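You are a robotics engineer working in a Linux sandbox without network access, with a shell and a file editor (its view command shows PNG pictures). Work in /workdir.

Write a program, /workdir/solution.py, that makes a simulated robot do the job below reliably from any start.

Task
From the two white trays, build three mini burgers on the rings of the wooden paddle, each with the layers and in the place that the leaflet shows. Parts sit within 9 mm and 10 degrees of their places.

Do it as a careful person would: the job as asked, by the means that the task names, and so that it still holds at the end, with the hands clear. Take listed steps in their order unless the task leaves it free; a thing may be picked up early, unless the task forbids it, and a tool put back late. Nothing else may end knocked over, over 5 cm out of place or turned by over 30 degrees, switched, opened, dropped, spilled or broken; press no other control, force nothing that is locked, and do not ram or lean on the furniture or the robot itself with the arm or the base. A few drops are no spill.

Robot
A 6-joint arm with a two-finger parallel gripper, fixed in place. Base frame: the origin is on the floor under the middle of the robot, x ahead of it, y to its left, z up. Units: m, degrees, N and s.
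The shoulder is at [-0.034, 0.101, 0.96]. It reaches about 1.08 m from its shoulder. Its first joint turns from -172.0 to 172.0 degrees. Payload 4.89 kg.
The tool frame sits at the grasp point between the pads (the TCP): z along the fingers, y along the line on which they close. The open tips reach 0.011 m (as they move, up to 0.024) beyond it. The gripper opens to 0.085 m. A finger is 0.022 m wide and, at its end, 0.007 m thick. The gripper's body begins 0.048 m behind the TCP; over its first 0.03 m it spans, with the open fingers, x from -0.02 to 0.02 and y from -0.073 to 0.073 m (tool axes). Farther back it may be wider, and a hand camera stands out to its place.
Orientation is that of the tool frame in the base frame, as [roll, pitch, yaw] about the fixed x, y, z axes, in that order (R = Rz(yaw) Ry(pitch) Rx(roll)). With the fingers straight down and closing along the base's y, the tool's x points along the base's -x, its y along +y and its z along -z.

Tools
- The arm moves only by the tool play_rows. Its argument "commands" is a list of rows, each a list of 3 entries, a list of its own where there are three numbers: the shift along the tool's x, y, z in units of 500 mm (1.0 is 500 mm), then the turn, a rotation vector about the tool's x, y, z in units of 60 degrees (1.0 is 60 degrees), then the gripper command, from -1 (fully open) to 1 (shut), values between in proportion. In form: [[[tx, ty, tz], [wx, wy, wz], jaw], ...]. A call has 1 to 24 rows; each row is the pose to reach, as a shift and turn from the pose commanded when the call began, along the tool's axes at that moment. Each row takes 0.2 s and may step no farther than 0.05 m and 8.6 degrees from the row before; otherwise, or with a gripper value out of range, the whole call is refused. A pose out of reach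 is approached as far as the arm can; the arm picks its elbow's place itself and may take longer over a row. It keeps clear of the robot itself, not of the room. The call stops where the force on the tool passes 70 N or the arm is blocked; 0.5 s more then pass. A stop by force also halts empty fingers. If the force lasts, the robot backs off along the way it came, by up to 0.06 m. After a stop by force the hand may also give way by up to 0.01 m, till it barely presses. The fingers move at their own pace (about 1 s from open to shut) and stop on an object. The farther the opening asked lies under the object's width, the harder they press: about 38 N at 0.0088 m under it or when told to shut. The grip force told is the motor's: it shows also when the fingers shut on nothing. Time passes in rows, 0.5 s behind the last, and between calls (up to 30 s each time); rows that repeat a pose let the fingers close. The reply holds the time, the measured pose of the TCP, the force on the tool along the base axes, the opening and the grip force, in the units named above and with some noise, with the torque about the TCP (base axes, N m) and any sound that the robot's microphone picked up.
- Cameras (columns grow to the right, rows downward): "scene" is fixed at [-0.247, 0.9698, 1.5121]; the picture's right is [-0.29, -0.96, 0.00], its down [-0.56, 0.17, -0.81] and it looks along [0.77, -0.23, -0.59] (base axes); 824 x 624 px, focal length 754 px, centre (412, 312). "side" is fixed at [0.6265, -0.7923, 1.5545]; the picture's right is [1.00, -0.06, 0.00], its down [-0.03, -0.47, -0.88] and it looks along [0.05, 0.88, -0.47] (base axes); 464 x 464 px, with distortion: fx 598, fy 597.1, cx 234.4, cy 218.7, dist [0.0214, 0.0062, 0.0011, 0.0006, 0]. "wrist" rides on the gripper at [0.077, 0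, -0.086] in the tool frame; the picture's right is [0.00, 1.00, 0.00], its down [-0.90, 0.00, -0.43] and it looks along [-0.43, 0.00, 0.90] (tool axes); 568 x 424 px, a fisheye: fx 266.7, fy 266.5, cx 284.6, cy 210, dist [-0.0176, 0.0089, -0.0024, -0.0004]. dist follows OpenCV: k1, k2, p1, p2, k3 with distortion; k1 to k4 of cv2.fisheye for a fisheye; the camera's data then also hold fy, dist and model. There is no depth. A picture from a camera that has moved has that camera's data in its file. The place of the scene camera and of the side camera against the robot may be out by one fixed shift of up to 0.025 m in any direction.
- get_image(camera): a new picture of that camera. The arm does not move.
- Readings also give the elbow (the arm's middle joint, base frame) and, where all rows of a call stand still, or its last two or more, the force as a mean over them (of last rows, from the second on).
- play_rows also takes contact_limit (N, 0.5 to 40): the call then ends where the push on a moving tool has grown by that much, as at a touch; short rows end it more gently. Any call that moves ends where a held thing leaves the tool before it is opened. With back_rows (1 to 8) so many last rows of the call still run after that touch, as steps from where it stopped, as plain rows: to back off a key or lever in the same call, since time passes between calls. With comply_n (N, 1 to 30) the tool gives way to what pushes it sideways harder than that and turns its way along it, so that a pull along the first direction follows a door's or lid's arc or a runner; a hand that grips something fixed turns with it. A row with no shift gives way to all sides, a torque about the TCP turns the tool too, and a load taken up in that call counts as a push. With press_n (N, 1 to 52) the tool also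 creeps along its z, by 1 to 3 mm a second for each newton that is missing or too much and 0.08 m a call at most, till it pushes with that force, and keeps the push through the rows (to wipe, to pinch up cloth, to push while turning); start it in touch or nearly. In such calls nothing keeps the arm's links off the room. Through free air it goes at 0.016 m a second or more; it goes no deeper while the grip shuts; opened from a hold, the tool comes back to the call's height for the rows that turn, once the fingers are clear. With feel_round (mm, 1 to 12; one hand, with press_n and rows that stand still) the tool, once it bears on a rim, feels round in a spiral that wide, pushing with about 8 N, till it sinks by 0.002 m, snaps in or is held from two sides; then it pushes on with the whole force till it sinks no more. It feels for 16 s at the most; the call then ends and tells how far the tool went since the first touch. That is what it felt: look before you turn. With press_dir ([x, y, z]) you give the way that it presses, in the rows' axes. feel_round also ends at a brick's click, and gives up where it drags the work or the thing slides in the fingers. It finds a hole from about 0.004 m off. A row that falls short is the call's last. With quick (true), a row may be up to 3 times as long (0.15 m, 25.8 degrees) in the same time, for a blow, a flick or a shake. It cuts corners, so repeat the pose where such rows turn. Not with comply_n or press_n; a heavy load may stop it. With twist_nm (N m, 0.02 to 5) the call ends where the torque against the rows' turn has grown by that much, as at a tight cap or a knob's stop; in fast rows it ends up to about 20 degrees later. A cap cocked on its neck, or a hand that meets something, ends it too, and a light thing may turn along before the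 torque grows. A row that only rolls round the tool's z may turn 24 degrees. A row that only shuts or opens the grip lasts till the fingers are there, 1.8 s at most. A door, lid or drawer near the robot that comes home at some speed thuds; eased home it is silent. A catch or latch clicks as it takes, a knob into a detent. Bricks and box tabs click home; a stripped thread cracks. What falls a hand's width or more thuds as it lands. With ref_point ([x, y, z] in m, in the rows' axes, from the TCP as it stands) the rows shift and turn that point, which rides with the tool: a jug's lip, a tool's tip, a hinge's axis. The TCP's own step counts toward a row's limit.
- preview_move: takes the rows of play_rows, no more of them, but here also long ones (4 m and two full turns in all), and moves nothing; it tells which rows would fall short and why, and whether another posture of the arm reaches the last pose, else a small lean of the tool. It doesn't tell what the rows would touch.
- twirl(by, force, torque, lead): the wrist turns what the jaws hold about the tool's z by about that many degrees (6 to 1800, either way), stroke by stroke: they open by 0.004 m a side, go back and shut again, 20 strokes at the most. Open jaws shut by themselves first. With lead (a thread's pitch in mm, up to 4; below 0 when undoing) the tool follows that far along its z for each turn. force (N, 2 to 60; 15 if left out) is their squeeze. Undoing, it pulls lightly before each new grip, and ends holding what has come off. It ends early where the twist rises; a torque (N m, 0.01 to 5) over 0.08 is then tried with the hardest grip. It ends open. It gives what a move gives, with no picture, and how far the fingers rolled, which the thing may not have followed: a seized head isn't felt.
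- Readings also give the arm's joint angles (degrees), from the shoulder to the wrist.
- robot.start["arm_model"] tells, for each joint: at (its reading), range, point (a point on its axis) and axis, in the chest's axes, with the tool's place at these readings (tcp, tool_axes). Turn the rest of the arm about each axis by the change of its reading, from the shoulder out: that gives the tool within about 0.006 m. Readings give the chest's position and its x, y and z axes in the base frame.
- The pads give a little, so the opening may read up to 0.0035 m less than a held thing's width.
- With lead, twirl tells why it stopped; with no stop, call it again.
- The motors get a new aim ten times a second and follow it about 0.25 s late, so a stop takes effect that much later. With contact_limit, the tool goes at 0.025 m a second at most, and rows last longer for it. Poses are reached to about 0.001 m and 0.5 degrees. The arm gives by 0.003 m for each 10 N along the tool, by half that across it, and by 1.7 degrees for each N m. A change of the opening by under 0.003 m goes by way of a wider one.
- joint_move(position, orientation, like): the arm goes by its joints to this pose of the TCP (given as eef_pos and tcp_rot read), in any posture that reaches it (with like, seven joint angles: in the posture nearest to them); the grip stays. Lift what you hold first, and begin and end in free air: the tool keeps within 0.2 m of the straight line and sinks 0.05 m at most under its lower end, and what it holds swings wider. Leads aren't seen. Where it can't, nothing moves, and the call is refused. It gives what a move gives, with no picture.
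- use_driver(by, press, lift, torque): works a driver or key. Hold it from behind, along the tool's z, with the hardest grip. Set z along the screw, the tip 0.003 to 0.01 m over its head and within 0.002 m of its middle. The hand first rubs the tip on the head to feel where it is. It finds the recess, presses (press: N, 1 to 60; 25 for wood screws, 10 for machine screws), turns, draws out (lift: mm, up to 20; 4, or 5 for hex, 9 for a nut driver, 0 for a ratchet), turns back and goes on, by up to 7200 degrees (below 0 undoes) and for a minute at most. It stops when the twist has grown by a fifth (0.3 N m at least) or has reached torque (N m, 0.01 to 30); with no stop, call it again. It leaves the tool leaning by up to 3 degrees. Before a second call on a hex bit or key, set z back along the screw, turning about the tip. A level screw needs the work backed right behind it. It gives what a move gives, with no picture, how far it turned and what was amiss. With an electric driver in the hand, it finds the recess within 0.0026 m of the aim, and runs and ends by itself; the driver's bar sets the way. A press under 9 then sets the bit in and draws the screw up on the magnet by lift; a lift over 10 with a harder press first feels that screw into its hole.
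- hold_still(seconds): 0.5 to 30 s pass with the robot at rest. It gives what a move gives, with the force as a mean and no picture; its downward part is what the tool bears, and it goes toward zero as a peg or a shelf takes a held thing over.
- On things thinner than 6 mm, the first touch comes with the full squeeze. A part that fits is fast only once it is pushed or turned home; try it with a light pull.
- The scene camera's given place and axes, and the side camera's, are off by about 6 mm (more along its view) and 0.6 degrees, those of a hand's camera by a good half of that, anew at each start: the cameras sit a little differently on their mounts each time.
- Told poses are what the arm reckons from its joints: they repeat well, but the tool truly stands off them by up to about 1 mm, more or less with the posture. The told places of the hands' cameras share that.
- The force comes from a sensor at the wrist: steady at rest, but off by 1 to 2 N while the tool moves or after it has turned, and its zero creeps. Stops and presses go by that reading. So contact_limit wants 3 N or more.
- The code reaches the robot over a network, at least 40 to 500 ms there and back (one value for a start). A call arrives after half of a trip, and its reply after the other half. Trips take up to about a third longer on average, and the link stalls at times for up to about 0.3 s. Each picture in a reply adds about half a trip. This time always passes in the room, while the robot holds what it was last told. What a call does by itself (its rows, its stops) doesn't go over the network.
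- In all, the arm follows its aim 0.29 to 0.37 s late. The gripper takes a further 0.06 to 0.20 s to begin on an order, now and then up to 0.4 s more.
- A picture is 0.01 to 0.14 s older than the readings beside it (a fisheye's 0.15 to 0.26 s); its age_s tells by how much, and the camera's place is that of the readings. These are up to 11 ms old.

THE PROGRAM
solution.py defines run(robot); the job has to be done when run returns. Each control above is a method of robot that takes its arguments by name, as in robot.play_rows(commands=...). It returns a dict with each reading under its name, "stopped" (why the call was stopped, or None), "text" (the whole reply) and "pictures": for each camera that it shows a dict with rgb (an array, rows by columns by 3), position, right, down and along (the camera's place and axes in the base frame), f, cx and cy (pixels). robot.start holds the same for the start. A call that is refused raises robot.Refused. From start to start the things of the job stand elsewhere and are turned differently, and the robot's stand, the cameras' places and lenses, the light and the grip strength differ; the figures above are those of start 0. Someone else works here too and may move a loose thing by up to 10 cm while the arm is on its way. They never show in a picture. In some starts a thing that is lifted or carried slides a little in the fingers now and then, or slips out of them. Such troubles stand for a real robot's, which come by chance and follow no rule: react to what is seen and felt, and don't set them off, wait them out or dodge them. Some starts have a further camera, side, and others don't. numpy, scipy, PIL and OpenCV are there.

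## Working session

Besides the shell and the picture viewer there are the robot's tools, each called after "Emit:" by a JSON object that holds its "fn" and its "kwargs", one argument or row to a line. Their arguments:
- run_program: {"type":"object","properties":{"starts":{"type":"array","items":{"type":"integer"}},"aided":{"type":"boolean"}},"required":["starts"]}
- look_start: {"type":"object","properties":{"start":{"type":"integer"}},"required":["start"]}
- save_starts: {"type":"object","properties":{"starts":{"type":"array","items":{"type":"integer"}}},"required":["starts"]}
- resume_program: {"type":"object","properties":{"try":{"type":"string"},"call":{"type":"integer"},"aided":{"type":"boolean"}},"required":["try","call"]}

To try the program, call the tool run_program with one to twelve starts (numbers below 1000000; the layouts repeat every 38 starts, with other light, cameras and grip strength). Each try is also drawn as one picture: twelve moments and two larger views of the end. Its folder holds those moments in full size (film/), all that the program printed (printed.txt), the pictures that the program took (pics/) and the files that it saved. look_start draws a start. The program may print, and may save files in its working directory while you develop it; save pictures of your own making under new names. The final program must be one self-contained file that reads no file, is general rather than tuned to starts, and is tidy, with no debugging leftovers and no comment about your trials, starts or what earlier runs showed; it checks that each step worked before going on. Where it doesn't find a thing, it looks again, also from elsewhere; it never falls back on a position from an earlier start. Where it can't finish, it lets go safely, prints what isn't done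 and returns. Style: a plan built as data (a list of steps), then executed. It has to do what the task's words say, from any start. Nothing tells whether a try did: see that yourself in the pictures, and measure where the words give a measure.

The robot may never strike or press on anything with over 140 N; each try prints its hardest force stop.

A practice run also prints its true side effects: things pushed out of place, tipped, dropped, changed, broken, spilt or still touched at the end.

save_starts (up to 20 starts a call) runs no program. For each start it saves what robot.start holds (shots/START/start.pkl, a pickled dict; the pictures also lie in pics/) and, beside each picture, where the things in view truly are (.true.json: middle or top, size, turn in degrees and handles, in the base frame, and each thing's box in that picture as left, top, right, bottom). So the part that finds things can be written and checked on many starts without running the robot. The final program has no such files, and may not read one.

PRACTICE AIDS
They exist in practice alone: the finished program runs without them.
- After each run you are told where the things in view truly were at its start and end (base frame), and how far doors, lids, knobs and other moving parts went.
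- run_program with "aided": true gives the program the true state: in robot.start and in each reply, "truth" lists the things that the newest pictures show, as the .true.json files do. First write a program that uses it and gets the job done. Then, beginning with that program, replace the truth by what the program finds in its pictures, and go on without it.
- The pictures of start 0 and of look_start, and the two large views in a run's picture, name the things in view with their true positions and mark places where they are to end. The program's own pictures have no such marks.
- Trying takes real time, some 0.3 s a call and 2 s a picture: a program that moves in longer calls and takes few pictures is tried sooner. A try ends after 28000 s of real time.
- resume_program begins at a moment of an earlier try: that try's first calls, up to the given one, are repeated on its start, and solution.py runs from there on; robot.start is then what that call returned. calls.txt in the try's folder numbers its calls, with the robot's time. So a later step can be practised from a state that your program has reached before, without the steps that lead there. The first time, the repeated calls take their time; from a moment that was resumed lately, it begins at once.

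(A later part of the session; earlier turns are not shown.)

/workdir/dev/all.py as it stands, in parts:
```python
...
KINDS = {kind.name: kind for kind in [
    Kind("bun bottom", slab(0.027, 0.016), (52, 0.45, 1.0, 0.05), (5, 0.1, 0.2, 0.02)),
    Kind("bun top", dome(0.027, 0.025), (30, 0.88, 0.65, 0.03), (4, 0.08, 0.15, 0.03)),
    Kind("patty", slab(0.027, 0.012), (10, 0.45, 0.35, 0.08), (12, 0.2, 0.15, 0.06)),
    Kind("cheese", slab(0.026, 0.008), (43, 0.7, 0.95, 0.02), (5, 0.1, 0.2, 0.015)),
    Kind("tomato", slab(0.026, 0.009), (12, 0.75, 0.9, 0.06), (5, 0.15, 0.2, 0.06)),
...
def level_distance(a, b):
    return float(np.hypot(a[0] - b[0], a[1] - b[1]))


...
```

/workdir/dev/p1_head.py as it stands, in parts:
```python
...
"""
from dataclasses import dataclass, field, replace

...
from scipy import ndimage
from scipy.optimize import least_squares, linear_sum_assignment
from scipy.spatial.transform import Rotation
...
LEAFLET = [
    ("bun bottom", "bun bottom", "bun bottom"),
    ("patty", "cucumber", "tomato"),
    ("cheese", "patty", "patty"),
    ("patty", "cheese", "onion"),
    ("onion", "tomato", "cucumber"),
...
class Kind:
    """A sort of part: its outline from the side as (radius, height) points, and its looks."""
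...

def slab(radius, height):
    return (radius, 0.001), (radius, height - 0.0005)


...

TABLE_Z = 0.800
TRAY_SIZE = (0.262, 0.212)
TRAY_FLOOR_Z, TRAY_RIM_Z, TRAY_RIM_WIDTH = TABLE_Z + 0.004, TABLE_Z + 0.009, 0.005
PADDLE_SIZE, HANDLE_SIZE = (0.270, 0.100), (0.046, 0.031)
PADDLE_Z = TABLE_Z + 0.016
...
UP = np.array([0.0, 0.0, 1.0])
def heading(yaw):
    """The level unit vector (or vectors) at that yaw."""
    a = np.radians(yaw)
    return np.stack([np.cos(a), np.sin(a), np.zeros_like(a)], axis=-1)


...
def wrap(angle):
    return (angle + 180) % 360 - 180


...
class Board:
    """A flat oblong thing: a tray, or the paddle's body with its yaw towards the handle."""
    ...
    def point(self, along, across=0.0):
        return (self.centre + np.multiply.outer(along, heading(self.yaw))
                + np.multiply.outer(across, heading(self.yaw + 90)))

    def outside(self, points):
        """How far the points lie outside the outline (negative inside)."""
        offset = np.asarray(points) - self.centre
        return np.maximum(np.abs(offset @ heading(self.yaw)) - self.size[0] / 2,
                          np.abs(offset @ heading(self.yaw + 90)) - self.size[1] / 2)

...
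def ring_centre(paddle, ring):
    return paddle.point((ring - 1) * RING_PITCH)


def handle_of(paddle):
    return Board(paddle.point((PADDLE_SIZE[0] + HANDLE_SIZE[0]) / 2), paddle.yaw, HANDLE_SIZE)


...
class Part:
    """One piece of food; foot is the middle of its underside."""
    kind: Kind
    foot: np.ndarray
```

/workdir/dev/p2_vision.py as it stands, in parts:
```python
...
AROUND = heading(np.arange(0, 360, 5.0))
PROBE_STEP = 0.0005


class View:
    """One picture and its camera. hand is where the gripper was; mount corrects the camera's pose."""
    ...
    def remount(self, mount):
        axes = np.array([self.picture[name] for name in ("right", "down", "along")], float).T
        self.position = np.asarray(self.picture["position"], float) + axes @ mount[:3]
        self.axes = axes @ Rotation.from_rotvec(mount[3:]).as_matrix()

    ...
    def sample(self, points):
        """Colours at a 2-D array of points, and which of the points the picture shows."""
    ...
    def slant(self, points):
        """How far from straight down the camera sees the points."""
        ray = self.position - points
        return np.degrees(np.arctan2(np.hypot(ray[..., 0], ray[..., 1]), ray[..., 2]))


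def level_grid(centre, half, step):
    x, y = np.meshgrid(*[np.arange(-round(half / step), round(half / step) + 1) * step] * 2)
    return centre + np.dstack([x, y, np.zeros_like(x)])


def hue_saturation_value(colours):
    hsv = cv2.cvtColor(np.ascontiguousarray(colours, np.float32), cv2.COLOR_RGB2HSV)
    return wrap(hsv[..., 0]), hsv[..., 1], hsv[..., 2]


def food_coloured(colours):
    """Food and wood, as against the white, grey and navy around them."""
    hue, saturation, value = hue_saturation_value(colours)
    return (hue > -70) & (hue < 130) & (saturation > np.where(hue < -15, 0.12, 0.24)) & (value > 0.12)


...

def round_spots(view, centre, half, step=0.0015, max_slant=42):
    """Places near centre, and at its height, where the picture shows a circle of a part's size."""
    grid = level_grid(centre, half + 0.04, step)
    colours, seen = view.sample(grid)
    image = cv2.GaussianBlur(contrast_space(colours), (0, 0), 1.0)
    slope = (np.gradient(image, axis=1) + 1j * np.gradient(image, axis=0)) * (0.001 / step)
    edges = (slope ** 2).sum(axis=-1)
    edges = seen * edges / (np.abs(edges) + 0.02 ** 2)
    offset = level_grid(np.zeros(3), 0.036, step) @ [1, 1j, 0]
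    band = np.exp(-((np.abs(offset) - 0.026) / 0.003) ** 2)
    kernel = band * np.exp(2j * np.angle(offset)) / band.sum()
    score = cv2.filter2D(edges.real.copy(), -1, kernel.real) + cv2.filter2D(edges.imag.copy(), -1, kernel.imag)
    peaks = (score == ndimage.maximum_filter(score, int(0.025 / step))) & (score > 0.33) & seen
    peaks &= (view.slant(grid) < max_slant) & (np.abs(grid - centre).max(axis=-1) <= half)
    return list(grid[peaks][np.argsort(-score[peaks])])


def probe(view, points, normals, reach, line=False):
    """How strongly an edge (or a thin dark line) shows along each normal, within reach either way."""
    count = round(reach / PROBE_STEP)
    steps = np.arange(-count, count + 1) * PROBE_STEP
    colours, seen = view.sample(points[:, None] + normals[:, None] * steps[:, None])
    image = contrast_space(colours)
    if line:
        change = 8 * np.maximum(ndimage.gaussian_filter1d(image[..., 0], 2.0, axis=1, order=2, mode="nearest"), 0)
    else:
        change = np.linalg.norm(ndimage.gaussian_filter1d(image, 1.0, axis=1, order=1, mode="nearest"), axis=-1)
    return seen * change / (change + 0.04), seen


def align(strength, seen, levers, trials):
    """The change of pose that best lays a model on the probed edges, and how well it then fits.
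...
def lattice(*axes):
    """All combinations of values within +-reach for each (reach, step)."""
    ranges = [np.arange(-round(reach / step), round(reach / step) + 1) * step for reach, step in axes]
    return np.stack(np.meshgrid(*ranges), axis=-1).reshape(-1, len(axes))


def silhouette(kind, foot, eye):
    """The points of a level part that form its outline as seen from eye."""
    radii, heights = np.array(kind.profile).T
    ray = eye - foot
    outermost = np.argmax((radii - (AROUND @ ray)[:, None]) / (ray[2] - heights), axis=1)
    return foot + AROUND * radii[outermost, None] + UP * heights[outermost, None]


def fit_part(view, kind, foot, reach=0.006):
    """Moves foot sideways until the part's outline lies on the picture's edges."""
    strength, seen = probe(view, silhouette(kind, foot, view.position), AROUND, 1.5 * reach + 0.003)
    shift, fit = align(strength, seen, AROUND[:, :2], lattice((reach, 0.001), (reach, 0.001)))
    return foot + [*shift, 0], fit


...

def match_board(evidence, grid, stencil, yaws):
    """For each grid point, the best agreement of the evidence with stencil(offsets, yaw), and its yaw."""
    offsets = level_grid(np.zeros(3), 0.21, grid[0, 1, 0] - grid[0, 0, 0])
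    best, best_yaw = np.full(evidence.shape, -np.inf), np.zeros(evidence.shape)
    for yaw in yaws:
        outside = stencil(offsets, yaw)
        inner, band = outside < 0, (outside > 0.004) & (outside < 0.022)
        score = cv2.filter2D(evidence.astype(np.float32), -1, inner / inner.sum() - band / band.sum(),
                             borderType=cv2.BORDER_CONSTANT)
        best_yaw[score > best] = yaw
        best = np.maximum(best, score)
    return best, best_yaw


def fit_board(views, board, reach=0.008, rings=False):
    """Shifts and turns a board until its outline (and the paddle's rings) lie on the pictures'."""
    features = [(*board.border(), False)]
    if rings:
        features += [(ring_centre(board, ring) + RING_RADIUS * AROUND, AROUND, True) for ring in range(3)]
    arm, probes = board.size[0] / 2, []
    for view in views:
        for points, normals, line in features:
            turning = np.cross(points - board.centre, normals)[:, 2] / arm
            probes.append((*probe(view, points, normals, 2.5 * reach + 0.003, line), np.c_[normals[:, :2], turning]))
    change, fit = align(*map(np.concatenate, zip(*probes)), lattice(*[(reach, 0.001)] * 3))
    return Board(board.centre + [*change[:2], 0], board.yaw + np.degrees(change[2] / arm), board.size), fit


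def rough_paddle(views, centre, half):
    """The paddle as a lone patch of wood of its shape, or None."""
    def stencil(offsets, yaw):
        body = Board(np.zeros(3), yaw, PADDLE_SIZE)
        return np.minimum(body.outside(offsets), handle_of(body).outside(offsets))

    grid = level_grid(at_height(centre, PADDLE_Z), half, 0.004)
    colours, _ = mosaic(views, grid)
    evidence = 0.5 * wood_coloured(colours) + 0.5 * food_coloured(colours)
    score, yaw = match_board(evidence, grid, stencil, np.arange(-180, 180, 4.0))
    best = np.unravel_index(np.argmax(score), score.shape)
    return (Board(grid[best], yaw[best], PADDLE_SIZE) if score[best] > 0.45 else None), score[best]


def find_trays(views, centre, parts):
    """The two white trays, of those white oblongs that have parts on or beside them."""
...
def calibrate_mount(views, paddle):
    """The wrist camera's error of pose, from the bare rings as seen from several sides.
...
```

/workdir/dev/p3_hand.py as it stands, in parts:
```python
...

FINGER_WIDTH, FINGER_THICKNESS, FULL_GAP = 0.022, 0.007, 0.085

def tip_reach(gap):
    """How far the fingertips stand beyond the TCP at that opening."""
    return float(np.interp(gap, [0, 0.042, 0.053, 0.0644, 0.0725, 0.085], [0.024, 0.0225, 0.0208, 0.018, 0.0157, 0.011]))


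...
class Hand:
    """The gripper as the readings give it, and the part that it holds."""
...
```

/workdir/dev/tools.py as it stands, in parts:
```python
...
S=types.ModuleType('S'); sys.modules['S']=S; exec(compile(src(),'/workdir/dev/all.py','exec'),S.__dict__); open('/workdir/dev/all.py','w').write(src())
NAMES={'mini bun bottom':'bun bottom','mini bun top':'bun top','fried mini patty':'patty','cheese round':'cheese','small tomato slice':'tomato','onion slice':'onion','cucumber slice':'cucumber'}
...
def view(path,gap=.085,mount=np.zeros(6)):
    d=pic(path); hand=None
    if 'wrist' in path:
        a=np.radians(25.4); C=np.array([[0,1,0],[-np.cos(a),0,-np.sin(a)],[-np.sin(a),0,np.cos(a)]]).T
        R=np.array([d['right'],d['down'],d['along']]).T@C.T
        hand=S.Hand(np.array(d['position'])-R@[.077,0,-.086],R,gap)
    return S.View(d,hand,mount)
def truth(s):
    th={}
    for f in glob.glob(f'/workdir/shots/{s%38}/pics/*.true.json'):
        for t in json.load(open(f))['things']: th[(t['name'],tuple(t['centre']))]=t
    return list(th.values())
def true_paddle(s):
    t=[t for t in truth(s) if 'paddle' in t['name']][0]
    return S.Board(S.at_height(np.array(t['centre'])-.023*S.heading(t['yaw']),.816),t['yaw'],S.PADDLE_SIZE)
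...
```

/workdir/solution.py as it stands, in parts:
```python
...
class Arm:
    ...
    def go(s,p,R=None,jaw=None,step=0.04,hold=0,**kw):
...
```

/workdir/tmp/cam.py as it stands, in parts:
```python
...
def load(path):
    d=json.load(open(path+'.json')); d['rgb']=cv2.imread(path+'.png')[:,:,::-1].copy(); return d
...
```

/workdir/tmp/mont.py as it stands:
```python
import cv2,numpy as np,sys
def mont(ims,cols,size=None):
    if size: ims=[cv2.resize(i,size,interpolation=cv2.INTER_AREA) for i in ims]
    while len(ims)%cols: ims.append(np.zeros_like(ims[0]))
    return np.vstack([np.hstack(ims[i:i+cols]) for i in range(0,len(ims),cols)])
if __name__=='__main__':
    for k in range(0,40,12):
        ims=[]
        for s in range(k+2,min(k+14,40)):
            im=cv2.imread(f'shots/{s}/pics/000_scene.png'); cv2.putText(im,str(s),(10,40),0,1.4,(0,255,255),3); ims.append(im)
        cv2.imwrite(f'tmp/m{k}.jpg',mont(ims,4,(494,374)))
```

View /workdir/tmp/a.png

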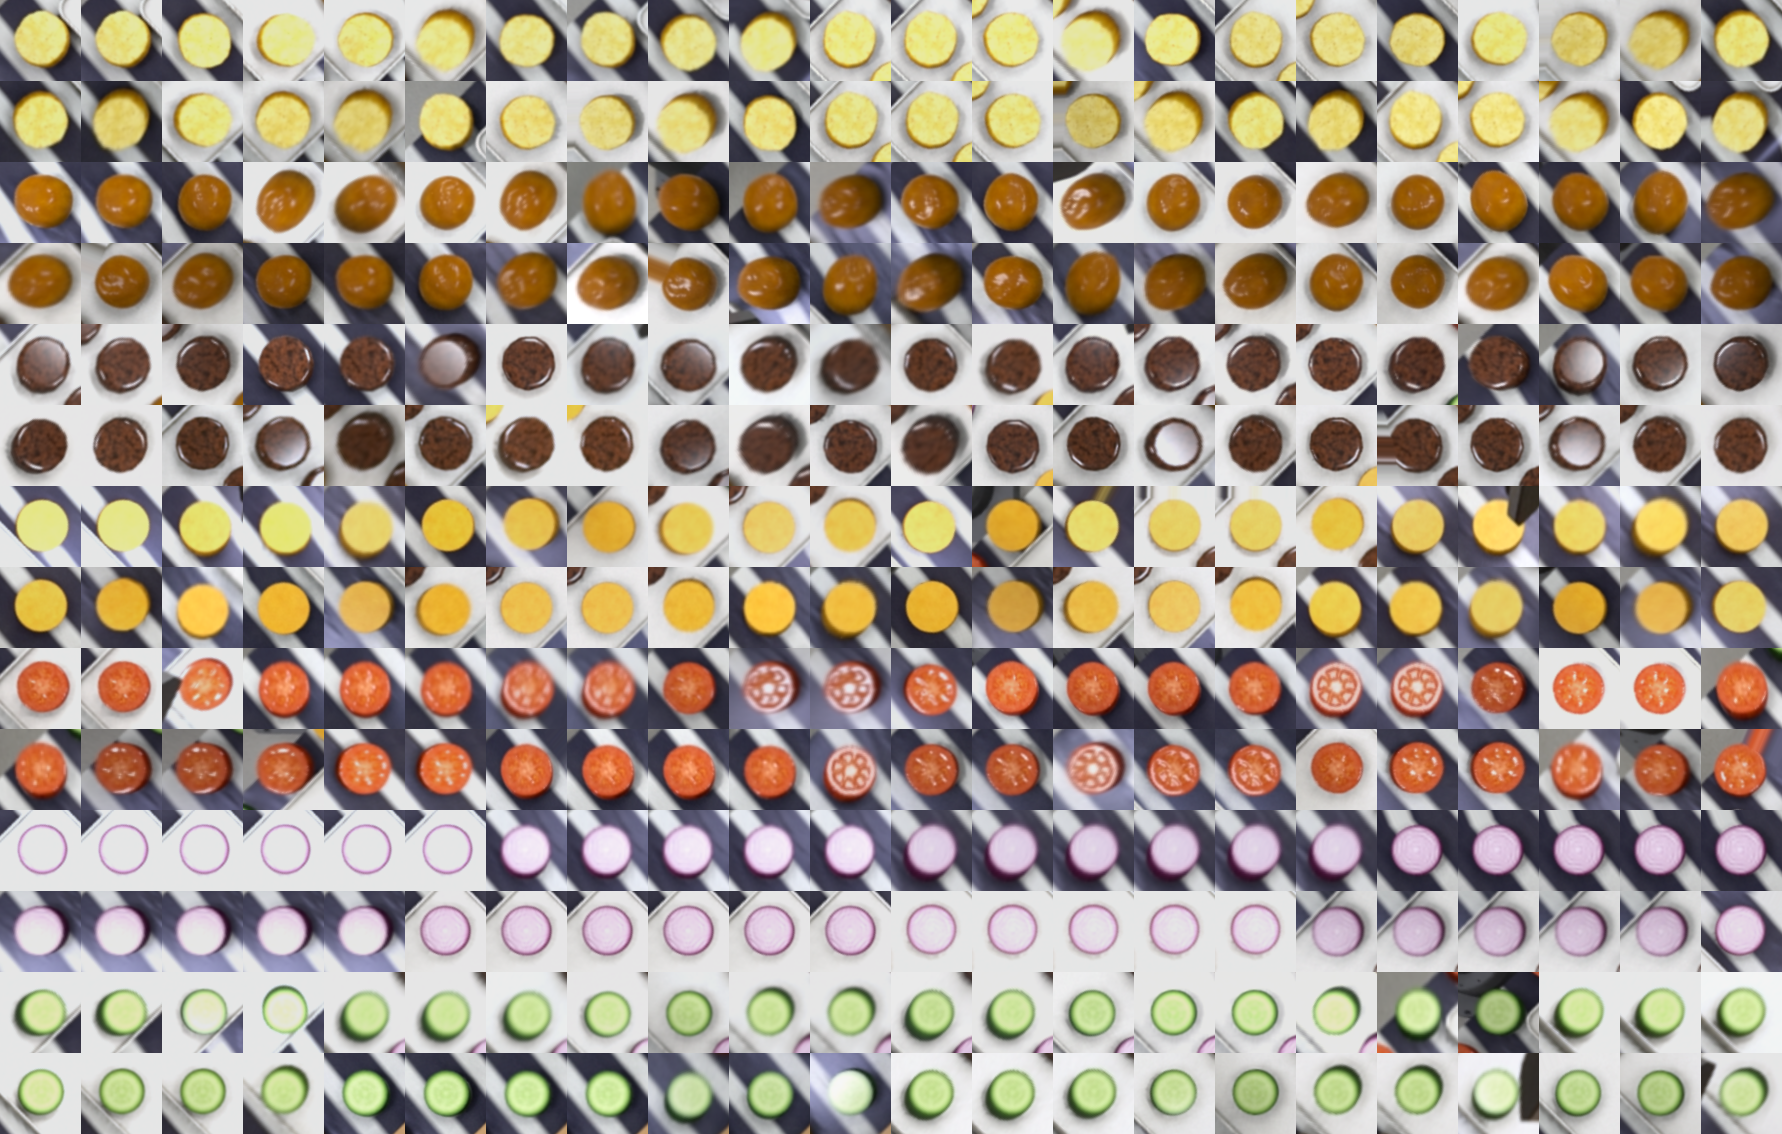

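```bash
cd /workdir/dev; cat > t3.py <<'E'
from tools import *
from scipy import ndimage
data=pickle.load(open('../tmp/data5.pkl','rb'))
def feats(v,k,foot):
    top=foot+S.UP*min(k.height,.016)
    edge=S.silhouette(k,foot,v.position)
    fr=np.linspace(.25,.98,16)[:,None,None]
    col,seen=v.sample(top+(edge-top)*fr)
    h,s,val=S.hue_saturation_value(col)
    food=(h>-80)&(h<140)
    j=np.argmax((s*food)[10:],0)+10; a=np.arange(72); ok=seen[j,a]
    rim=[np.median(x[j,a][ok]) for x in (h,s,val)]
    col,seen=v.sample(top+np.linspace(.2,.72,8)[:,None,None]*k.radius*S.AROUND)
    h,s,val=S.hue_saturation_value(col)
    g=S.level_grid(top,.018,.001); c2,s2=v.sample(g); ss=S.hue_saturation_value(c2)[1]; ins=(np.linalg.norm(g-top,axis=-1)<.018)&s2
    def sm(x,sg): return ndimage.gaussian_filter(x*ins,sg)/(ndimage.gaussian_filter(ins*1.,sg)+1e-9)
    mot=np.median(np.abs(sm(ss,1.2)-sm(ss,3.5))[ins])
    return rim+[np.median(h[seen]),np.median(s[seen]),np.median(val[seen]),mot*100]
F={}
cache={}
for s,x,m,k,foot in data:
    if x not in cache: cache[x]=view(x,mount=m)
    v=cache[x]; ft,fit=S.fit_part(v,S.KINDS[k],foot)
    F.setdefault(k,[]).append(feats(v,S.KINDS[k],ft)+[fit,1000*S.level_distance(ft,foot),1000*(ft-foot)@((foot-v.position)*[1,1,0])/S.level_distance(foot,v.position)])
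np.set_printoptions(precision=2)
for k,f in F.items():
    print(k); print(np.percentile(f,[0,10,50,90,100],axis=0))
E
python3 t3.py
```

```text
bun bottom
[[42.96  0.4   0.62 49.72  0.33  0.89  1.04  0.53  0.08 -2.39]
 [44.58  0.44  0.72 50.67  0.39  0.97  1.11  0.58  0.74 -1.82]
 [48.91  0.5   0.91 53.97  0.45  1.    1.49  0.65  1.69  0.45]
 [51.83  0.54  0.99 59.5   0.5   1.02  1.67  0.71  2.66  2.54]
 [56.42  0.83  1.02 60.31  0.51  1.06  1.73  0.75  4.92  4.61]]
patty
[[  10.67    0.38    0.27 -103.01    0.      0.31    0.12    0.46    0.03   -7.07]
 [  16.17    0.44    0.32   11.4     0.21    0.36    0.46    0.53    0.97   -3.61]
 [  18.48    0.52    0.37   18.09    0.54    0.39    0.73    0.6     2.13   -1.09]
 [  20.97    0.57    0.42   20.01    0.59    0.55    1.01    0.72    4.12    0.71]
 [  23.62    0.6     0.5   179.91    0.63    1.01    1.33    0.76    7.11    3.35]]
cheese
[[39.22  0.41  0.73 39.21  0.39  0.9   0.13  0.61  0.17 -2.41]
 [40.81  0.55  0.97 41.59  0.52  1.    0.21  0.66  0.58 -1.4 ]
 [44.51  0.67  1.   44.57  0.66  1.01  0.27  0.71  1.67  0.23]
 [52.96  0.79  1.04 54.11  0.79  1.05  0.34  0.76  2.37  1.98]
 [60.06  0.8   1.13 60.18  0.81  1.14  0.39  0.79  3.51  3.51]]
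onion
[[-62.87   0.21   0.41 -77.33   0.     0.92   0.05   0.58   0.68  -2.04]
 [-61.9    0.22   0.49 -75.9    0.02   0.96   0.15   0.58   0.93  -1.77]
 [-49.12   0.25   0.57 -62.69   0.08   1.     0.25   0.63   1.55   0.66]
 [-40.18   0.32   0.79  -3.15   0.11   1.01   0.39   0.69   2.07   1.3 ]
 [-35.16   0.39   0.82 179.99   0.12   1.07   0.44   0.7    2.17   1.46]]
bun top
[[33.25  0.83  0.47 30.15  0.74  0.51  1.3   0.59  0.07 -5.94]
 [34.35  0.93  0.52 31.93  0.83  0.56  1.86  0.68  0.9  -1.49]
 [34.96  0.98  0.62 33.21  0.9   0.66  2.75  0.72  1.84  0.09]
 [35.65  0.99  0.67 34.27  0.95  0.74  4.09  0.76  2.24  1.31]
 [36.32  1.    0.73 35.05  0.96  0.8   6.6   0.77  5.94  2.15]]
cucumber
[[ 84.22   0.12   0.39  61.12   0.1    0.82   0.39   0.49   0.21  -1.61]
 [ 85.38   0.34   0.65  69.97   0.2    0.92   0.54   0.56   0.69  -0.69]
 [ 88.03   0.44   0.73  79.08   0.31   1.     0.75   0.65   1.56   0.2 ]
 [ 92.61   0.49   0.85  81.57   0.34   1.03   1.14   0.71   2.68   1.95]
 [110.45   0.51   0.88  82.89   0.35   1.07   1.4    0.73   4.59   4.57]]
tomato
[[ 7.07  0.42  0.68  9.62  0.34  0.73  1.93  0.6   0.06 -1.94]
 [10.9   0.54  0.75 17.64  0.48  0.83  2.06  0.69  0.87 -1.21]
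 [16.05  0.75  0.89 19.54  0.72  0.94  2.8   0.77  1.49  0.62]
 [16.84  0.76  0.97 20.63  0.75  0.99  4.86  0.8   2.23  1.5 ]
 [17.1   0.78  1.   23.98  0.77  1.    6.29  0.81  3.38  2.18]]
```

```bash
cd /workdir/dev; python3 - <<'E'
s=open('p1_head.py').read()
a=s.index('def slab('); b=s.index('TABLE_Z = ')
s=s[:a]+'''def slab(radius, height, lower_round=0.0005, upper_round=0.0005):
    return ((radius - lower_round, 0.0), (radius, lower_round),
            (radius, height - upper_round), (radius - upper_round, height))


def dome(radius, height, wall=0.006):
    arc = [(radius * np.cos(a), wall + (height - wall) * np.sin(a)) for a in np.linspace(0, np.pi / 2, 10)]
    return ((radius, 0.001), *arc)


# Looks: hue, saturation and brightness of the rim, which glare spares, and mottling of the face.
KINDS = {kind.name: kind for kind in [
    Kind("bun bottom", slab(0.027, 0.016, 0.004), (48, 0.56, 0.86, 0.35), (5, 0.15, 0.2, 0.3)),
    Kind("bun top", dome(0.027, 0.025), (35, 0.96, 0.58, 0.9), (3, 0.07, 0.13, 0.5)),
    Kind("patty", slab(0.027, 0.012, 0.003, 0.003), (18, 0.52, 0.35, -0.3), (6, 0.1, 0.09, 0.7)),
    Kind("cheese", slab(0.026, 0.008), (46, 0.7, 0.92, -1.25), (6, 0.15, 0.2, 0.4)),
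    Kind("tomato", slab(0.026, 0.009), (14, 0.72, 0.83, 1.05), (4.5, 0.14, 0.16, 0.5)),
    Kind("onion", slab(0.025, 0.009), (-48, 0.3, 0.6, -1.0), (12, 0.12, 0.22, 1.0)),
    Kind("cucumber", slab(0.023, 0.009), (92, 0.43, 0.68, -0.3), (10, 0.14, 0.2, 0.8)),
]}

'''+s[b:]
s=s.replace("from dataclasses import dataclass, field, replace","from collections import Counter\nfrom dataclasses import dataclass, replace").replace(", linear_sum_assignment","")
s=s.replace("(0.270, 0.100), (0.046, 0.031)","(0.272, 0.100), (0.044, 0.031)")
s=s.replace('''    """One piece of food; foot is the middle of its underside."""
    kind: Kind
    foot: np.ndarray
''','''    """One piece of food. foot is the middle of its underside; perched, that it lies on other things."""
    kind: Kind
    foot: np.ndarray
    perched: bool = False

    @property
    def top(self):
        return self.foot + UP * self.kind.height
''')
open('p1_head.py','w').write(s)

s=open('p2_vision.py').read()
a=s.index('def fit_part('); b=s.index('def match_board(')
s=s[:a]+'''def fit_part(views, kind, foot, reach=0.006, rise=0.0):
    """Moves foot sideways (and by up to rise in height) until the part's outline lies on the edges."""
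    probes = []
    for view in views:
        points = silhouette(kind, foot, view.position)
        ray = points - view.position
        parallax = (AROUND * ray).sum(axis=1) / -ray[:, 2] * (rise > 0)
        probes.append((*probe(view, points, AROUND, 1.5 * reach + rise + 0.007, kind=kind),
                       np.c_[AROUND[:, :2], parallax]))
    step = 0.002 if rise else 0.001
    shift, fit = align(*map(np.concatenate, zip(*probes)), lattice((reach, step), (reach, step), (rise, step)))
    return foot + shift, fit


def unlikeness(view, kind, foot):
    """How badly what lies there goes with the looks of that kind: about 1 or less for a true one."""
    middle = foot + UP * min(kind.height, 0.016)
    rim = middle + (silhouette(kind, foot, view.position) - middle) * np.linspace(0.74, 0.98, 6)[:, None, None]
    colours, seen = view.sample(rim)
    rim_looks = np.stack(hue_saturation_value(colours), axis=-1)
    strongest = np.argmax(rim_looks[..., 1] * (np.abs(rim_looks[..., 0] - 30) < 110), axis=0)
    rim_looks = rim_looks[strongest, np.arange(len(AROUND))][seen.all(axis=0)]

    face = level_grid(middle, 0.018, 0.001)
    colours, seen = view.sample(face)
    seen &= np.linalg.norm(face - middle, axis=-1) < 0.018
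    if len(rim_looks) < len(AROUND) / 2 or seen.mean() < 0.4:
        return np.inf
    saturation = hue_saturation_value(colours)[1]
    fine, coarse = (ndimage.gaussian_filter(saturation * seen, sigma)[seen]
                    / ndimage.gaussian_filter(seen * 1.0, sigma)[seen] for sigma in (1.2, 3.5))
    mottling = np.log(max(100 * np.median(np.abs(fine - coarse)), 0.2))

    misfit = (np.array([*np.median(rim_looks, axis=0), mottling]) - kind.looks) / kind.spread
    misfit[0] = np.percentile(np.abs(rim_looks[:, 0] - kind.looks[0]), 65) / kind.spread[0]
    return float(np.mean(misfit ** 2))


def confirm(view, kind, foot, reach=0.008):
    """The foot of a part of that kind near the given one, or None if the picture shows none."""
    foot, fit = fit_part([view], kind, foot, reach)
    if fit < MIN_FIT:
        return None
    own = unlikeness(view, kind, foot)
    rival = min(unlikeness(view, other, foot + UP * (kind.height - other.height) / 2) for other in KINDS.values())
    return foot if own < min(MAX_UNLIKENESS, rival + 2) else None


def identify(view, spot, views):
    """The part that a round spot of view is, judged from the views that show it best, or None."""
    colours, _ = view.sample(spot + np.linspace(0.017, 0.029, 9)[:, None, None] * AROUND)
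    if food_coloured(colours).any(axis=0).mean() < 0.4:
        return None
    others = [other for other in views if other is not view and other.shows(spot, 48)]
    witnesses = [view, *sorted(others, key=lambda other: np.linalg.norm(other.position - spot))[:2]]
    stereo = max(level_distance(view.position, other.position) for other in witnesses) > 0.07
    candidates = []
    for kind in KINDS.values():
        foot, _ = fit_part([view], kind, spot - UP * 0.6 * kind.height)
        if unlikeness(view, kind, foot) > 2 * MAX_UNLIKENESS:
            continue
        foot, fit = fit_part(witnesses, kind, foot, 0.008, rise=0.014 if stereo else 0.0)
        unlike = np.average([min(unlikeness(other, kind, foot), 3 * MAX_UNLIKENESS) for other in witnesses],
                            weights=[np.linalg.norm(other.position - foot) ** -3 for other in witnesses])
        if fit > MIN_FIT and unlike < MAX_UNLIKENESS:
            candidates.append((unlike - 10 * fit, Part(kind, foot), stereo))
    return min(candidates, key=lambda candidate: candidate[0], default=None)


def find_parts(views, heights=(TABLE_Z + 0.01,), known=()):
    """The parts other than the known ones that the views show; of several views, two must show each."""
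    found = []
    for view in sorted(views, key=lambda view: view.position[2]):
        for z in heights:
            for spot in round_spots(view, at_height(view.position, z), view.position[2] - z):
                taken = [*known, *(part for cost, part in found if cost < SURE_COST)]
                if any(view.lines_up(spot, (part.foot + part.top) / 2, 0.014) for part in taken):
                    continue
                cost, part, stereo = identify(view, spot, views) or (None, None, False)
                if part and (stereo or len(views) == 1):
                    found.append((cost, part))
    parts = []
    for _, part in sorted(found, key=lambda entry: entry[0]):
        if all(level_distance(part.foot, other.foot) > 0.025 for other in parts):
            parts.append(part)
    return parts


'''+s[b:]
s=s.replace('''PROBE_STEP = 0.0005
''','''PROBE_STEP = 0.0005
MIN_FIT, MAX_UNLIKENESS, SURE_COST = 0.33, 5.0, -3.5
''')
s=s.replace('''def probe(view, points, normals, reach, line=False):
    """How strongly an edge (or a thin dark line) shows along each normal, within reach either way."""''','''def probe(view, points, normals, reach, line=False, kind=None):
    """How strongly an edge (or a thin dark line) shows along each normal, within reach either way.

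    With kind, edges count for more where that kind's colour ends.
    """''')
s=s.replace('''    return seen * change / (change + 0.04), seen
''','''    strength = seen * change / (change + 0.04)
    if kind is not None:
        hue, saturation, value = hue_saturation_value(colours)
        own = ((np.abs(hue - kind.looks[0]) < 3 * kind.spread[0]) & (saturation > 0.4 * kind.looks[1])
               & (value < kind.looks[2] + 3 * kind.spread[2])).astype(float)
        within = ndimage.correlate1d(own, [1, 1, 1, 0, 0, 0, 0], axis=1, mode="nearest") / 3
        beyond = ndimage.correlate1d(own, [0] * 12 + [1] * 7, axis=1, mode="nearest") / 7
        strength *= 0.5 + 0.5 * within * np.clip(1 - 2 * beyond, 0, 1)
    return strength, seen
''')
s=s.replace('''        return np.degrees(np.arctan2(np.hypot(ray[..., 0], ray[..., 1]), ray[..., 2]))
''','''        return np.degrees(np.arctan2(np.hypot(ray[..., 0], ray[..., 1]), ray[..., 2]))

    def shows(self, point, max_slant):
        """Whether a part at that point would be in plain sight."""
        return self.slant(point) < max_slant and self.sample((point + 0.03 * AROUND)[None])[1].mean() > 0.85

    def lines_up(self, spot, point, margin):
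        """Whether the line of sight to spot passes point within margin."""
        ray = spot - self.position
        return level_distance(self.position + ray * (point[2] - self.position[2]) / ray[2], point) < margin
''')
s=s.replace("max_slant=42","max_slant=45")
s=s.replace("return (Board(grid[best], yaw[best], PADDLE_SIZE) if score[best] > 0.45 else None), score[best]","return Board(grid[best], yaw[best], PADDLE_SIZE) if score[best] > 0.55 else None")
open('p2_vision.py','w').write(s)
s=open('tools.py').read().replace('-.023*','-.022*'); open('tools.py','w').write(s)
E
cat > p4_arm.py <<'E'
class Setback(Exception):
    """A step did not go as planned."""


@dataclass
class Pose:
    """A pose of the hand: the point between the fingertips' lowest edges, the yaw of the camera's
    side, and how far the fingers lean towards that side."""
    point: np.ndarray
    yaw: float
    lean: float = 0.0

    @property
    def axes(self):
        upright = np.c_[heading(self.yaw), heading(self.yaw - 90), -UP]
        return upright @ Rotation.from_euler("y", self.lean, degrees=True).as_matrix()

    @property
    def tcp(self):
        lowest_edge = self.axes @ [-FINGER_WIDTH / 2, 0, USUAL_REACH]
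        inset = np.interp(self.lean, [0, 15, 30], [FINGER_WIDTH / 2, 0.006, 0.003])
        return self.point - lowest_edge - inset * heading(self.yaw)

    def at(self, point):
        return replace(self, point=np.asarray(point, float))

    def at_height(self, z):
        return self.at(at_height(self.point, z))


class Arm:
    """Moves the hand and keeps its newest readings."""

    MAX_ROWS, ROW_SHIFT, ROW_TURN = 24, 0.04, 7.0
    TOUCH_FORCE = 3.5

    def __init__(self, robot):
        self.robot, self.reading, self.gap_order = robot, robot.start, FULL_GAP
        model = robot.start["arm_model"]
        points, across = np.array(model["point"]), np.array(model["axis"][1])
        self.pivot = points[0] + robot.start["chest position"]
        self.stretch = sum(np.linalg.norm(np.cross(points[i + 1] - points[i], across)) for i in (2, 3))
        self.side_offset = (points[5] - points[0]) @ across
        self.wrist_length = abs((points[6] - points[5]) @ model["axis"][5])
        self.hand_length = abs((model["tcp"] - points[5]) @ model["axis"][6])

    @property
    def hand(self):
        axes = Rotation.from_euler("xyz", self.reading["tcp_rot"], degrees=True).as_matrix()
        return Hand(np.array(self.reading["eef_pos"]), axes, self.reading["finger_gap"])

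    @property
    def pose(self):
        hand = self.hand
        yaw = np.degrees(np.arctan2(hand.axes[1, 1], hand.axes[0, 1])) + 90
        pose = Pose(np.zeros(3), yaw, np.degrees(np.arcsin(hand.axes[2, 0])))
        return pose.at(hand.position - pose.tcp)

    def bearing(self, point):
        return np.degrees(np.arctan2(point[1] - self.pivot[1], point[0] - self.pivot[0]))

    def posture(self, pose):
        """The first joint's angle, the last joint's turn, and the share of its stretch that the arm needs."""
        wrist = pose.tcp - self.hand_length * pose.axes[:, 2]
        first = self.bearing(wrist) - np.degrees(np.arcsin(self.side_offset / max(level_distance(wrist, self.pivot), 0.2)))
        across = heading(first + 90)
        outward = np.cross(pose.axes[:, 2], across)
        outward /= np.linalg.norm(outward)
        forearm_end = wrist - self.wrist_length * outward - self.side_offset * across
        last = np.degrees(np.arccos(np.clip(-outward @ pose.axes[:, 0], -1, 1)))
        return first, last, np.linalg.norm(forearm_end - self.pivot) / self.stretch

    def can_reach(self, pose):
        _, last, stretch = self.posture(pose)
        return last < 160 and stretch < 0.985

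    def within_reach(self, pose):
        """The pose, drawn towards the robot as far as need be."""
        while self.posture(pose)[2] > 0.99 and level_distance(pose.point, self.pivot) > 0.3:
            pose = pose.at(pose.point - 0.002 * heading(self.bearing(pose.point)))
        return pose

    def unwound_yaw(self, pose):
        """The pose's yaw, counted so that no turn between two poses passes the last joint's stop."""
        first = self.posture(pose)[0]
        return first + (pose.yaw - first) % 360

    def play(self, poses, **options):
        """Runs one row for each pose; returns why the call was stopped, if it was."""
        hand, jaw = self.hand, float(np.clip(1 - 2 * self.gap_order / FULL_GAP, -1, 1))
        rows = [[((pose.tcp - hand.position) @ hand.axes / 0.5).tolist(),
                 (Rotation.from_matrix(hand.axes.T @ pose.axes).as_rotvec(degrees=True) / 60).tolist(), jaw]
                for pose in poses]
        self.reading = self.robot.play_rows(commands=rows, **options)
        return self.reading["stopped"]

    def leg(self, start, goal, pace):
        """Poses from start to goal, one for each row, easing in and out."""
        turn, tilt = self.unwound_yaw(goal) - self.unwound_yaw(start), goal.lean - start.lean
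        length = max(np.linalg.norm(goal.point - start.point) / (pace * self.ROW_SHIFT), np.hypot(turn, tilt) / self.ROW_TURN)
        count = int(length + 2)
        speeds = np.minimum(1, np.minimum(np.arange(count) + 1, count - np.arange(count)) / 2)
        return [self.within_reach(Pose(start.point + s * (goal.point - start.point), start.yaw + s * turn, start.lean + s * tilt))
                for s in np.cumsum(speeds) / speeds.sum()]

    def travel(self, *waypoints, pace=1.0):
        """Goes through the waypoints in free air and comes to rest."""
        calls = [[]]
        for start, goal in zip([self.pose, *waypoints], waypoints):
            poses = self.leg(start, goal, pace)
            if calls[-1] and len(calls[-1]) + len(poses) >= self.MAX_ROWS:
                calls.append([])
            calls[-1] += poses
        calls[-1].append(calls[-1][-1])
        for poses in calls:
            for first in range(0, len(poses), self.MAX_ROWS):
                stopped = self.play(poses[first:first + self.MAX_ROWS])
                if stopped:
                    raise Setback(f"the move ended early ({stopped})")

    def feel_down(self, goal, overshoot):
        """Comes down on goal, creeping near it and on past it by overshoot; tells whether it touched."""
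        start = self.pose.point[2]
        slow_from = min(start, goal.point[2] + 0.003)
        creeping = np.linspace(slow_from, goal.point[2] - overshoot, 2 + int((0.003 + overshoot) / 0.0012))
        nearing = np.linspace(start, slow_from, min(self.MAX_ROWS - len(creeping), int((start - slow_from) / 0.004) + 1),
                              endpoint=False)
        return bool(self.play([goal.at_height(z) for z in (*nearing, *creeping)], contact_limit=self.TOUCH_FORCE))

    def set_gap(self, gap):
        """Opens or shuts the fingers on the spot."""
        self.gap_order = gap
        self.reading = self.robot.play_rows(commands=[[[0, 0, 0], [0, 0, 0], 1 - 2 * gap / FULL_GAP]] * 4)


E
sed -i 's/^FINGER_WIDTH, FINGER_THICKNESS, FULL_GAP = 0.022, 0.007, 0.085/&\nUSUAL_REACH = 0.021\nCAMERA_IN_HAND = np.array([0.077, 0.0, -0.086])/' p3_hand.py
cat > p5_job.py <<'E'
# ------------------------------------------------------------------------------------- the job

HIGH_LOOK_Z, LOW_LOOK_Z = TABLE_Z + 0.34, TABLE_Z + 0.16
HOVER = 0.06            # fingertips over a part's foot while it is looked at
FINGER_ROOM = 0.005     # between each open finger and the part
SQUEEZE = 0.0065        # the opening asked for, under the part's width
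TIP_CLEARANCE = 0.001   # between the shut fingertips and what the part lies on
AIM, LIMIT = 0.002, 0.005   # off its ring: what is corrected before letting go, and afterwards
TRIES_PER_STEP = 7


@dataclass(frozen=True)
class Step:
    """Lay a part of this kind on that ring, as the given layer from below."""
    kind: Kind
    ring: int
    layer: int

    def __str__(self):
        return f"{self.kind.name} as layer {self.layer + 1} on ring {self.ring + 1}"


def make_plan():
    return [Step(KINDS[name], ring, layer) for layer, names in enumerate(LEAFLET) for ring, name in enumerate(names)]


def hand_outline(pose, gap):
    """Points on the lower outside of the hand: fingertips, finger links, knuckles, palm and camera."""
    half, tip = gap / 2, tip_reach(gap)
    edges = [((-0.011, 0.011), half, tip), ((-0.011, 0.011), half + FINGER_THICKNESS, tip),
             ((-0.016, 0.016), half + 0.022, -0.018), ((-0.02, 0.02), 0.073, -0.04),
             ((-0.04, 0.04), 0.03, -0.07), ((0.06, 0.105), 0.02, -0.066)]
    points = [(x, side * y, z) for xs, y, z in edges for x in np.linspace(*xs, 5) for side in (-1, 1)]
    return pose.tcp + np.array(points) @ pose.axes.T


class Table:
    """What is known of the things on the table."""

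    def __init__(self):
        self.paddle, self.trays, self.loose = None, [], []
        self.stacks = [[], [], []]

    def stack_top(self, ring):
        return ring_centre(self.paddle, ring) + UP * sum(part.kind.height for part in self.stacks[ring])

    def stacked(self):
        return [part for stack in self.stacks for part in stack]

    def clear_height(self):
        """The height at which the fingertips and their load pass over all the food."""
        return max([TABLE_Z + HOVER, *(part.top[2] + 0.025 for part in self.stacked() + self.loose)])

    def move_paddle(self, paddle):
        for ring, stack in enumerate(self.stacks):
            for part in stack:
                part.foot = part.foot + ring_centre(paddle, ring) - ring_centre(self.paddle, ring)
        self.paddle = paddle

    def ground(self, point):
        """The height of the paddle, tray or table under a part at that point."""
        if self.paddle.outside(point) < 0:
            return PADDLE_Z
        return TRAY_FLOOR_Z if any(tray.outside(point) < 0 for tray in self.trays) else TABLE_Z

    def add(self, part, measured_height=True):
        ground = self.ground(part.foot)
        part.perched = measured_height and part.foot[2] > ground + 0.006
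        if not part.perched:
            part.foot = at_height(part.foot, ground)
        self.loose.append(part)

    def missing(self):
        """The kinds of which fewer are known than the leaflet needs."""
        return (Counter(name for names in LEAFLET for name in names)
                - Counter(part.kind.name for part in self.loose + self.stacked()))

    def clearance(self, points, target):
        """How far the points keep from all things but target, sideways or upwards."""
        gaps = [(np.linalg.norm((points - part.foot)[:, :2], axis=1) - part.kind.radius, part.top[2])
                for part in self.loose + self.stacked() if part is not target]
        gaps += [(np.abs(tray.outside(points) + TRAY_RIM_WIDTH / 2) - TRAY_RIM_WIDTH / 2, TRAY_RIM_Z) for tray in self.trays]
        gaps += [(board.outside(points), PADDLE_Z) for board in (self.paddle, handle_of(self.paddle))]
        return min((np.maximum(aside, points[:, 2] - top).min() for aside, top in gaps if top > target.foot[2] + 0.002),
                   default=np.inf)


class Cook:
    """Carries out the steps of the plan."""

    def __init__(self, robot):
        self.robot, self.arm, self.table = robot, Arm(robot), Table()
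        self.mount = np.zeros(6)
        self.load = self.load_origin = None

    # Looking

    def look(self, past_load=False):
        hand = self.arm.hand
        if past_load:
            hand.load = Part(self.load.kind, self.arm.pose.point)
        return View(self.robot.get_image(camera="wrist")["pictures"]["wrist"], hand, self.mount)

    def go_over(self, pose):
        """Goes to a pose above the food, rising first if the hand is low."""
        now, pose = self.arm.pose, self.arm.within_reach(pose)
        clear = self.table.clear_height()
        self.arm.travel(*(end.at_height(clear) for end in (now, pose) if end.point[2] < clear - 0.003), pose)

    def look_from(self, spot, z, yaw=None):
        """A picture with the camera over spot and the fingertips at height z."""
        yaw = self.arm.bearing(spot) + 180 if yaw is None else yaw
        self.go_over(Pose(at_height(spot, z) - CAMERA_IN_HAND[0] * heading(yaw), yaw))
        return self.look(past_load=self.load is not None)

    def sweep(self, bearings, turn=180):
        """Pictures from high above, on an arc round the robot."""
        self.go_over(self.arm.pose.at_height(HIGH_LOOK_Z))
        if abs(self.arm.bearing(self.arm.pose.point) - bearings[-1]) < abs(self.arm.bearing(self.arm.pose.point) - bearings[0]):
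            bearings = bearings[::-1]
        return [self.look_from(self.arm.pivot + 0.8 * heading(bearing), HIGH_LOOK_Z, bearing + turn) for bearing in bearings]

    def spot_paddle(self):
        """The paddle's rough place, from the fixed cameras or else from a sweep of the hand's."""
        for camera in ("scene", "side"):
            if camera in self.robot.start["pictures"]:
                paddle = rough_paddle([View(self.robot.get_image(camera=camera)["pictures"][camera])], self.arm.pivot, 1.1)
                if paddle and level_distance(paddle.centre, self.arm.pivot) < 1.0:
                    paddle = rough_paddle(self.sweep([self.arm.bearing(paddle.centre)]), paddle.centre, 0.4)
                    if paddle:
                        return paddle
        paddle = rough_paddle(self.sweep(np.arange(-100.0, 101, 25)), self.arm.pivot, 1.1)
        if paddle is None:
            raise Setback("the paddle is not to be seen")
        return paddle

    def calibrate(self):
        """Finds the bare paddle and, from its rings, how the camera sits on the hand."""
        paddle = self.spot_paddle()
        inward = self.arm.bearing(paddle.centre) + 180
        views = [self.look_from(paddle.centre + 0.03 * heading(inward + turn), PADDLE_Z + height, inward + turn)
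                 for turn, height in ((0, 0.2), (90, 0.09), (0, 0.11), (-90, 0.09))]
        paddle = rough_paddle(views[2:], paddle.centre, 0.35)
        if paddle is None:
            raise Setback("the paddle is not where it was seen")
        mount, paddle, error = calibrate_mount(views, paddle)
        if error > 1.0:
            raise Setback("the pictures of the paddle's rings do not agree")
        self.mount, self.table.paddle = mount, paddle

    def survey(self):
        """Maps the loose parts and the trays from high up, then from closer; again if parts are missing."""
        table, views = self.table, []
        middle = self.arm.bearing(table.paddle.centre)
        for bearings, turn in ((np.arange(-36, 37, 18), 180), (np.arange(-60, 61, 15), 90)):
            views += self.sweep(middle + bearings, turn)
            parts = find_parts(views, known=table.stacked())
            here = self.arm.pose.point
            for part in sorted(parts, key=lambda part: level_distance(part.foot, here)):
                if not any(view.position[2] < HIGH_LOOK_Z and view.shows(part.foot, 33) for view in views):
                    views.append(self.look_from(part.foot - 0.07 * heading(self.arm.bearing(part.foot)), LOW_LOOK_Z))
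            parts = find_parts(views, known=table.stacked())
            if parts and len(table.trays) < 2:
                table.trays = find_trays(views, table.paddle.centre, parts)
            table.loose = []
            for part in parts:
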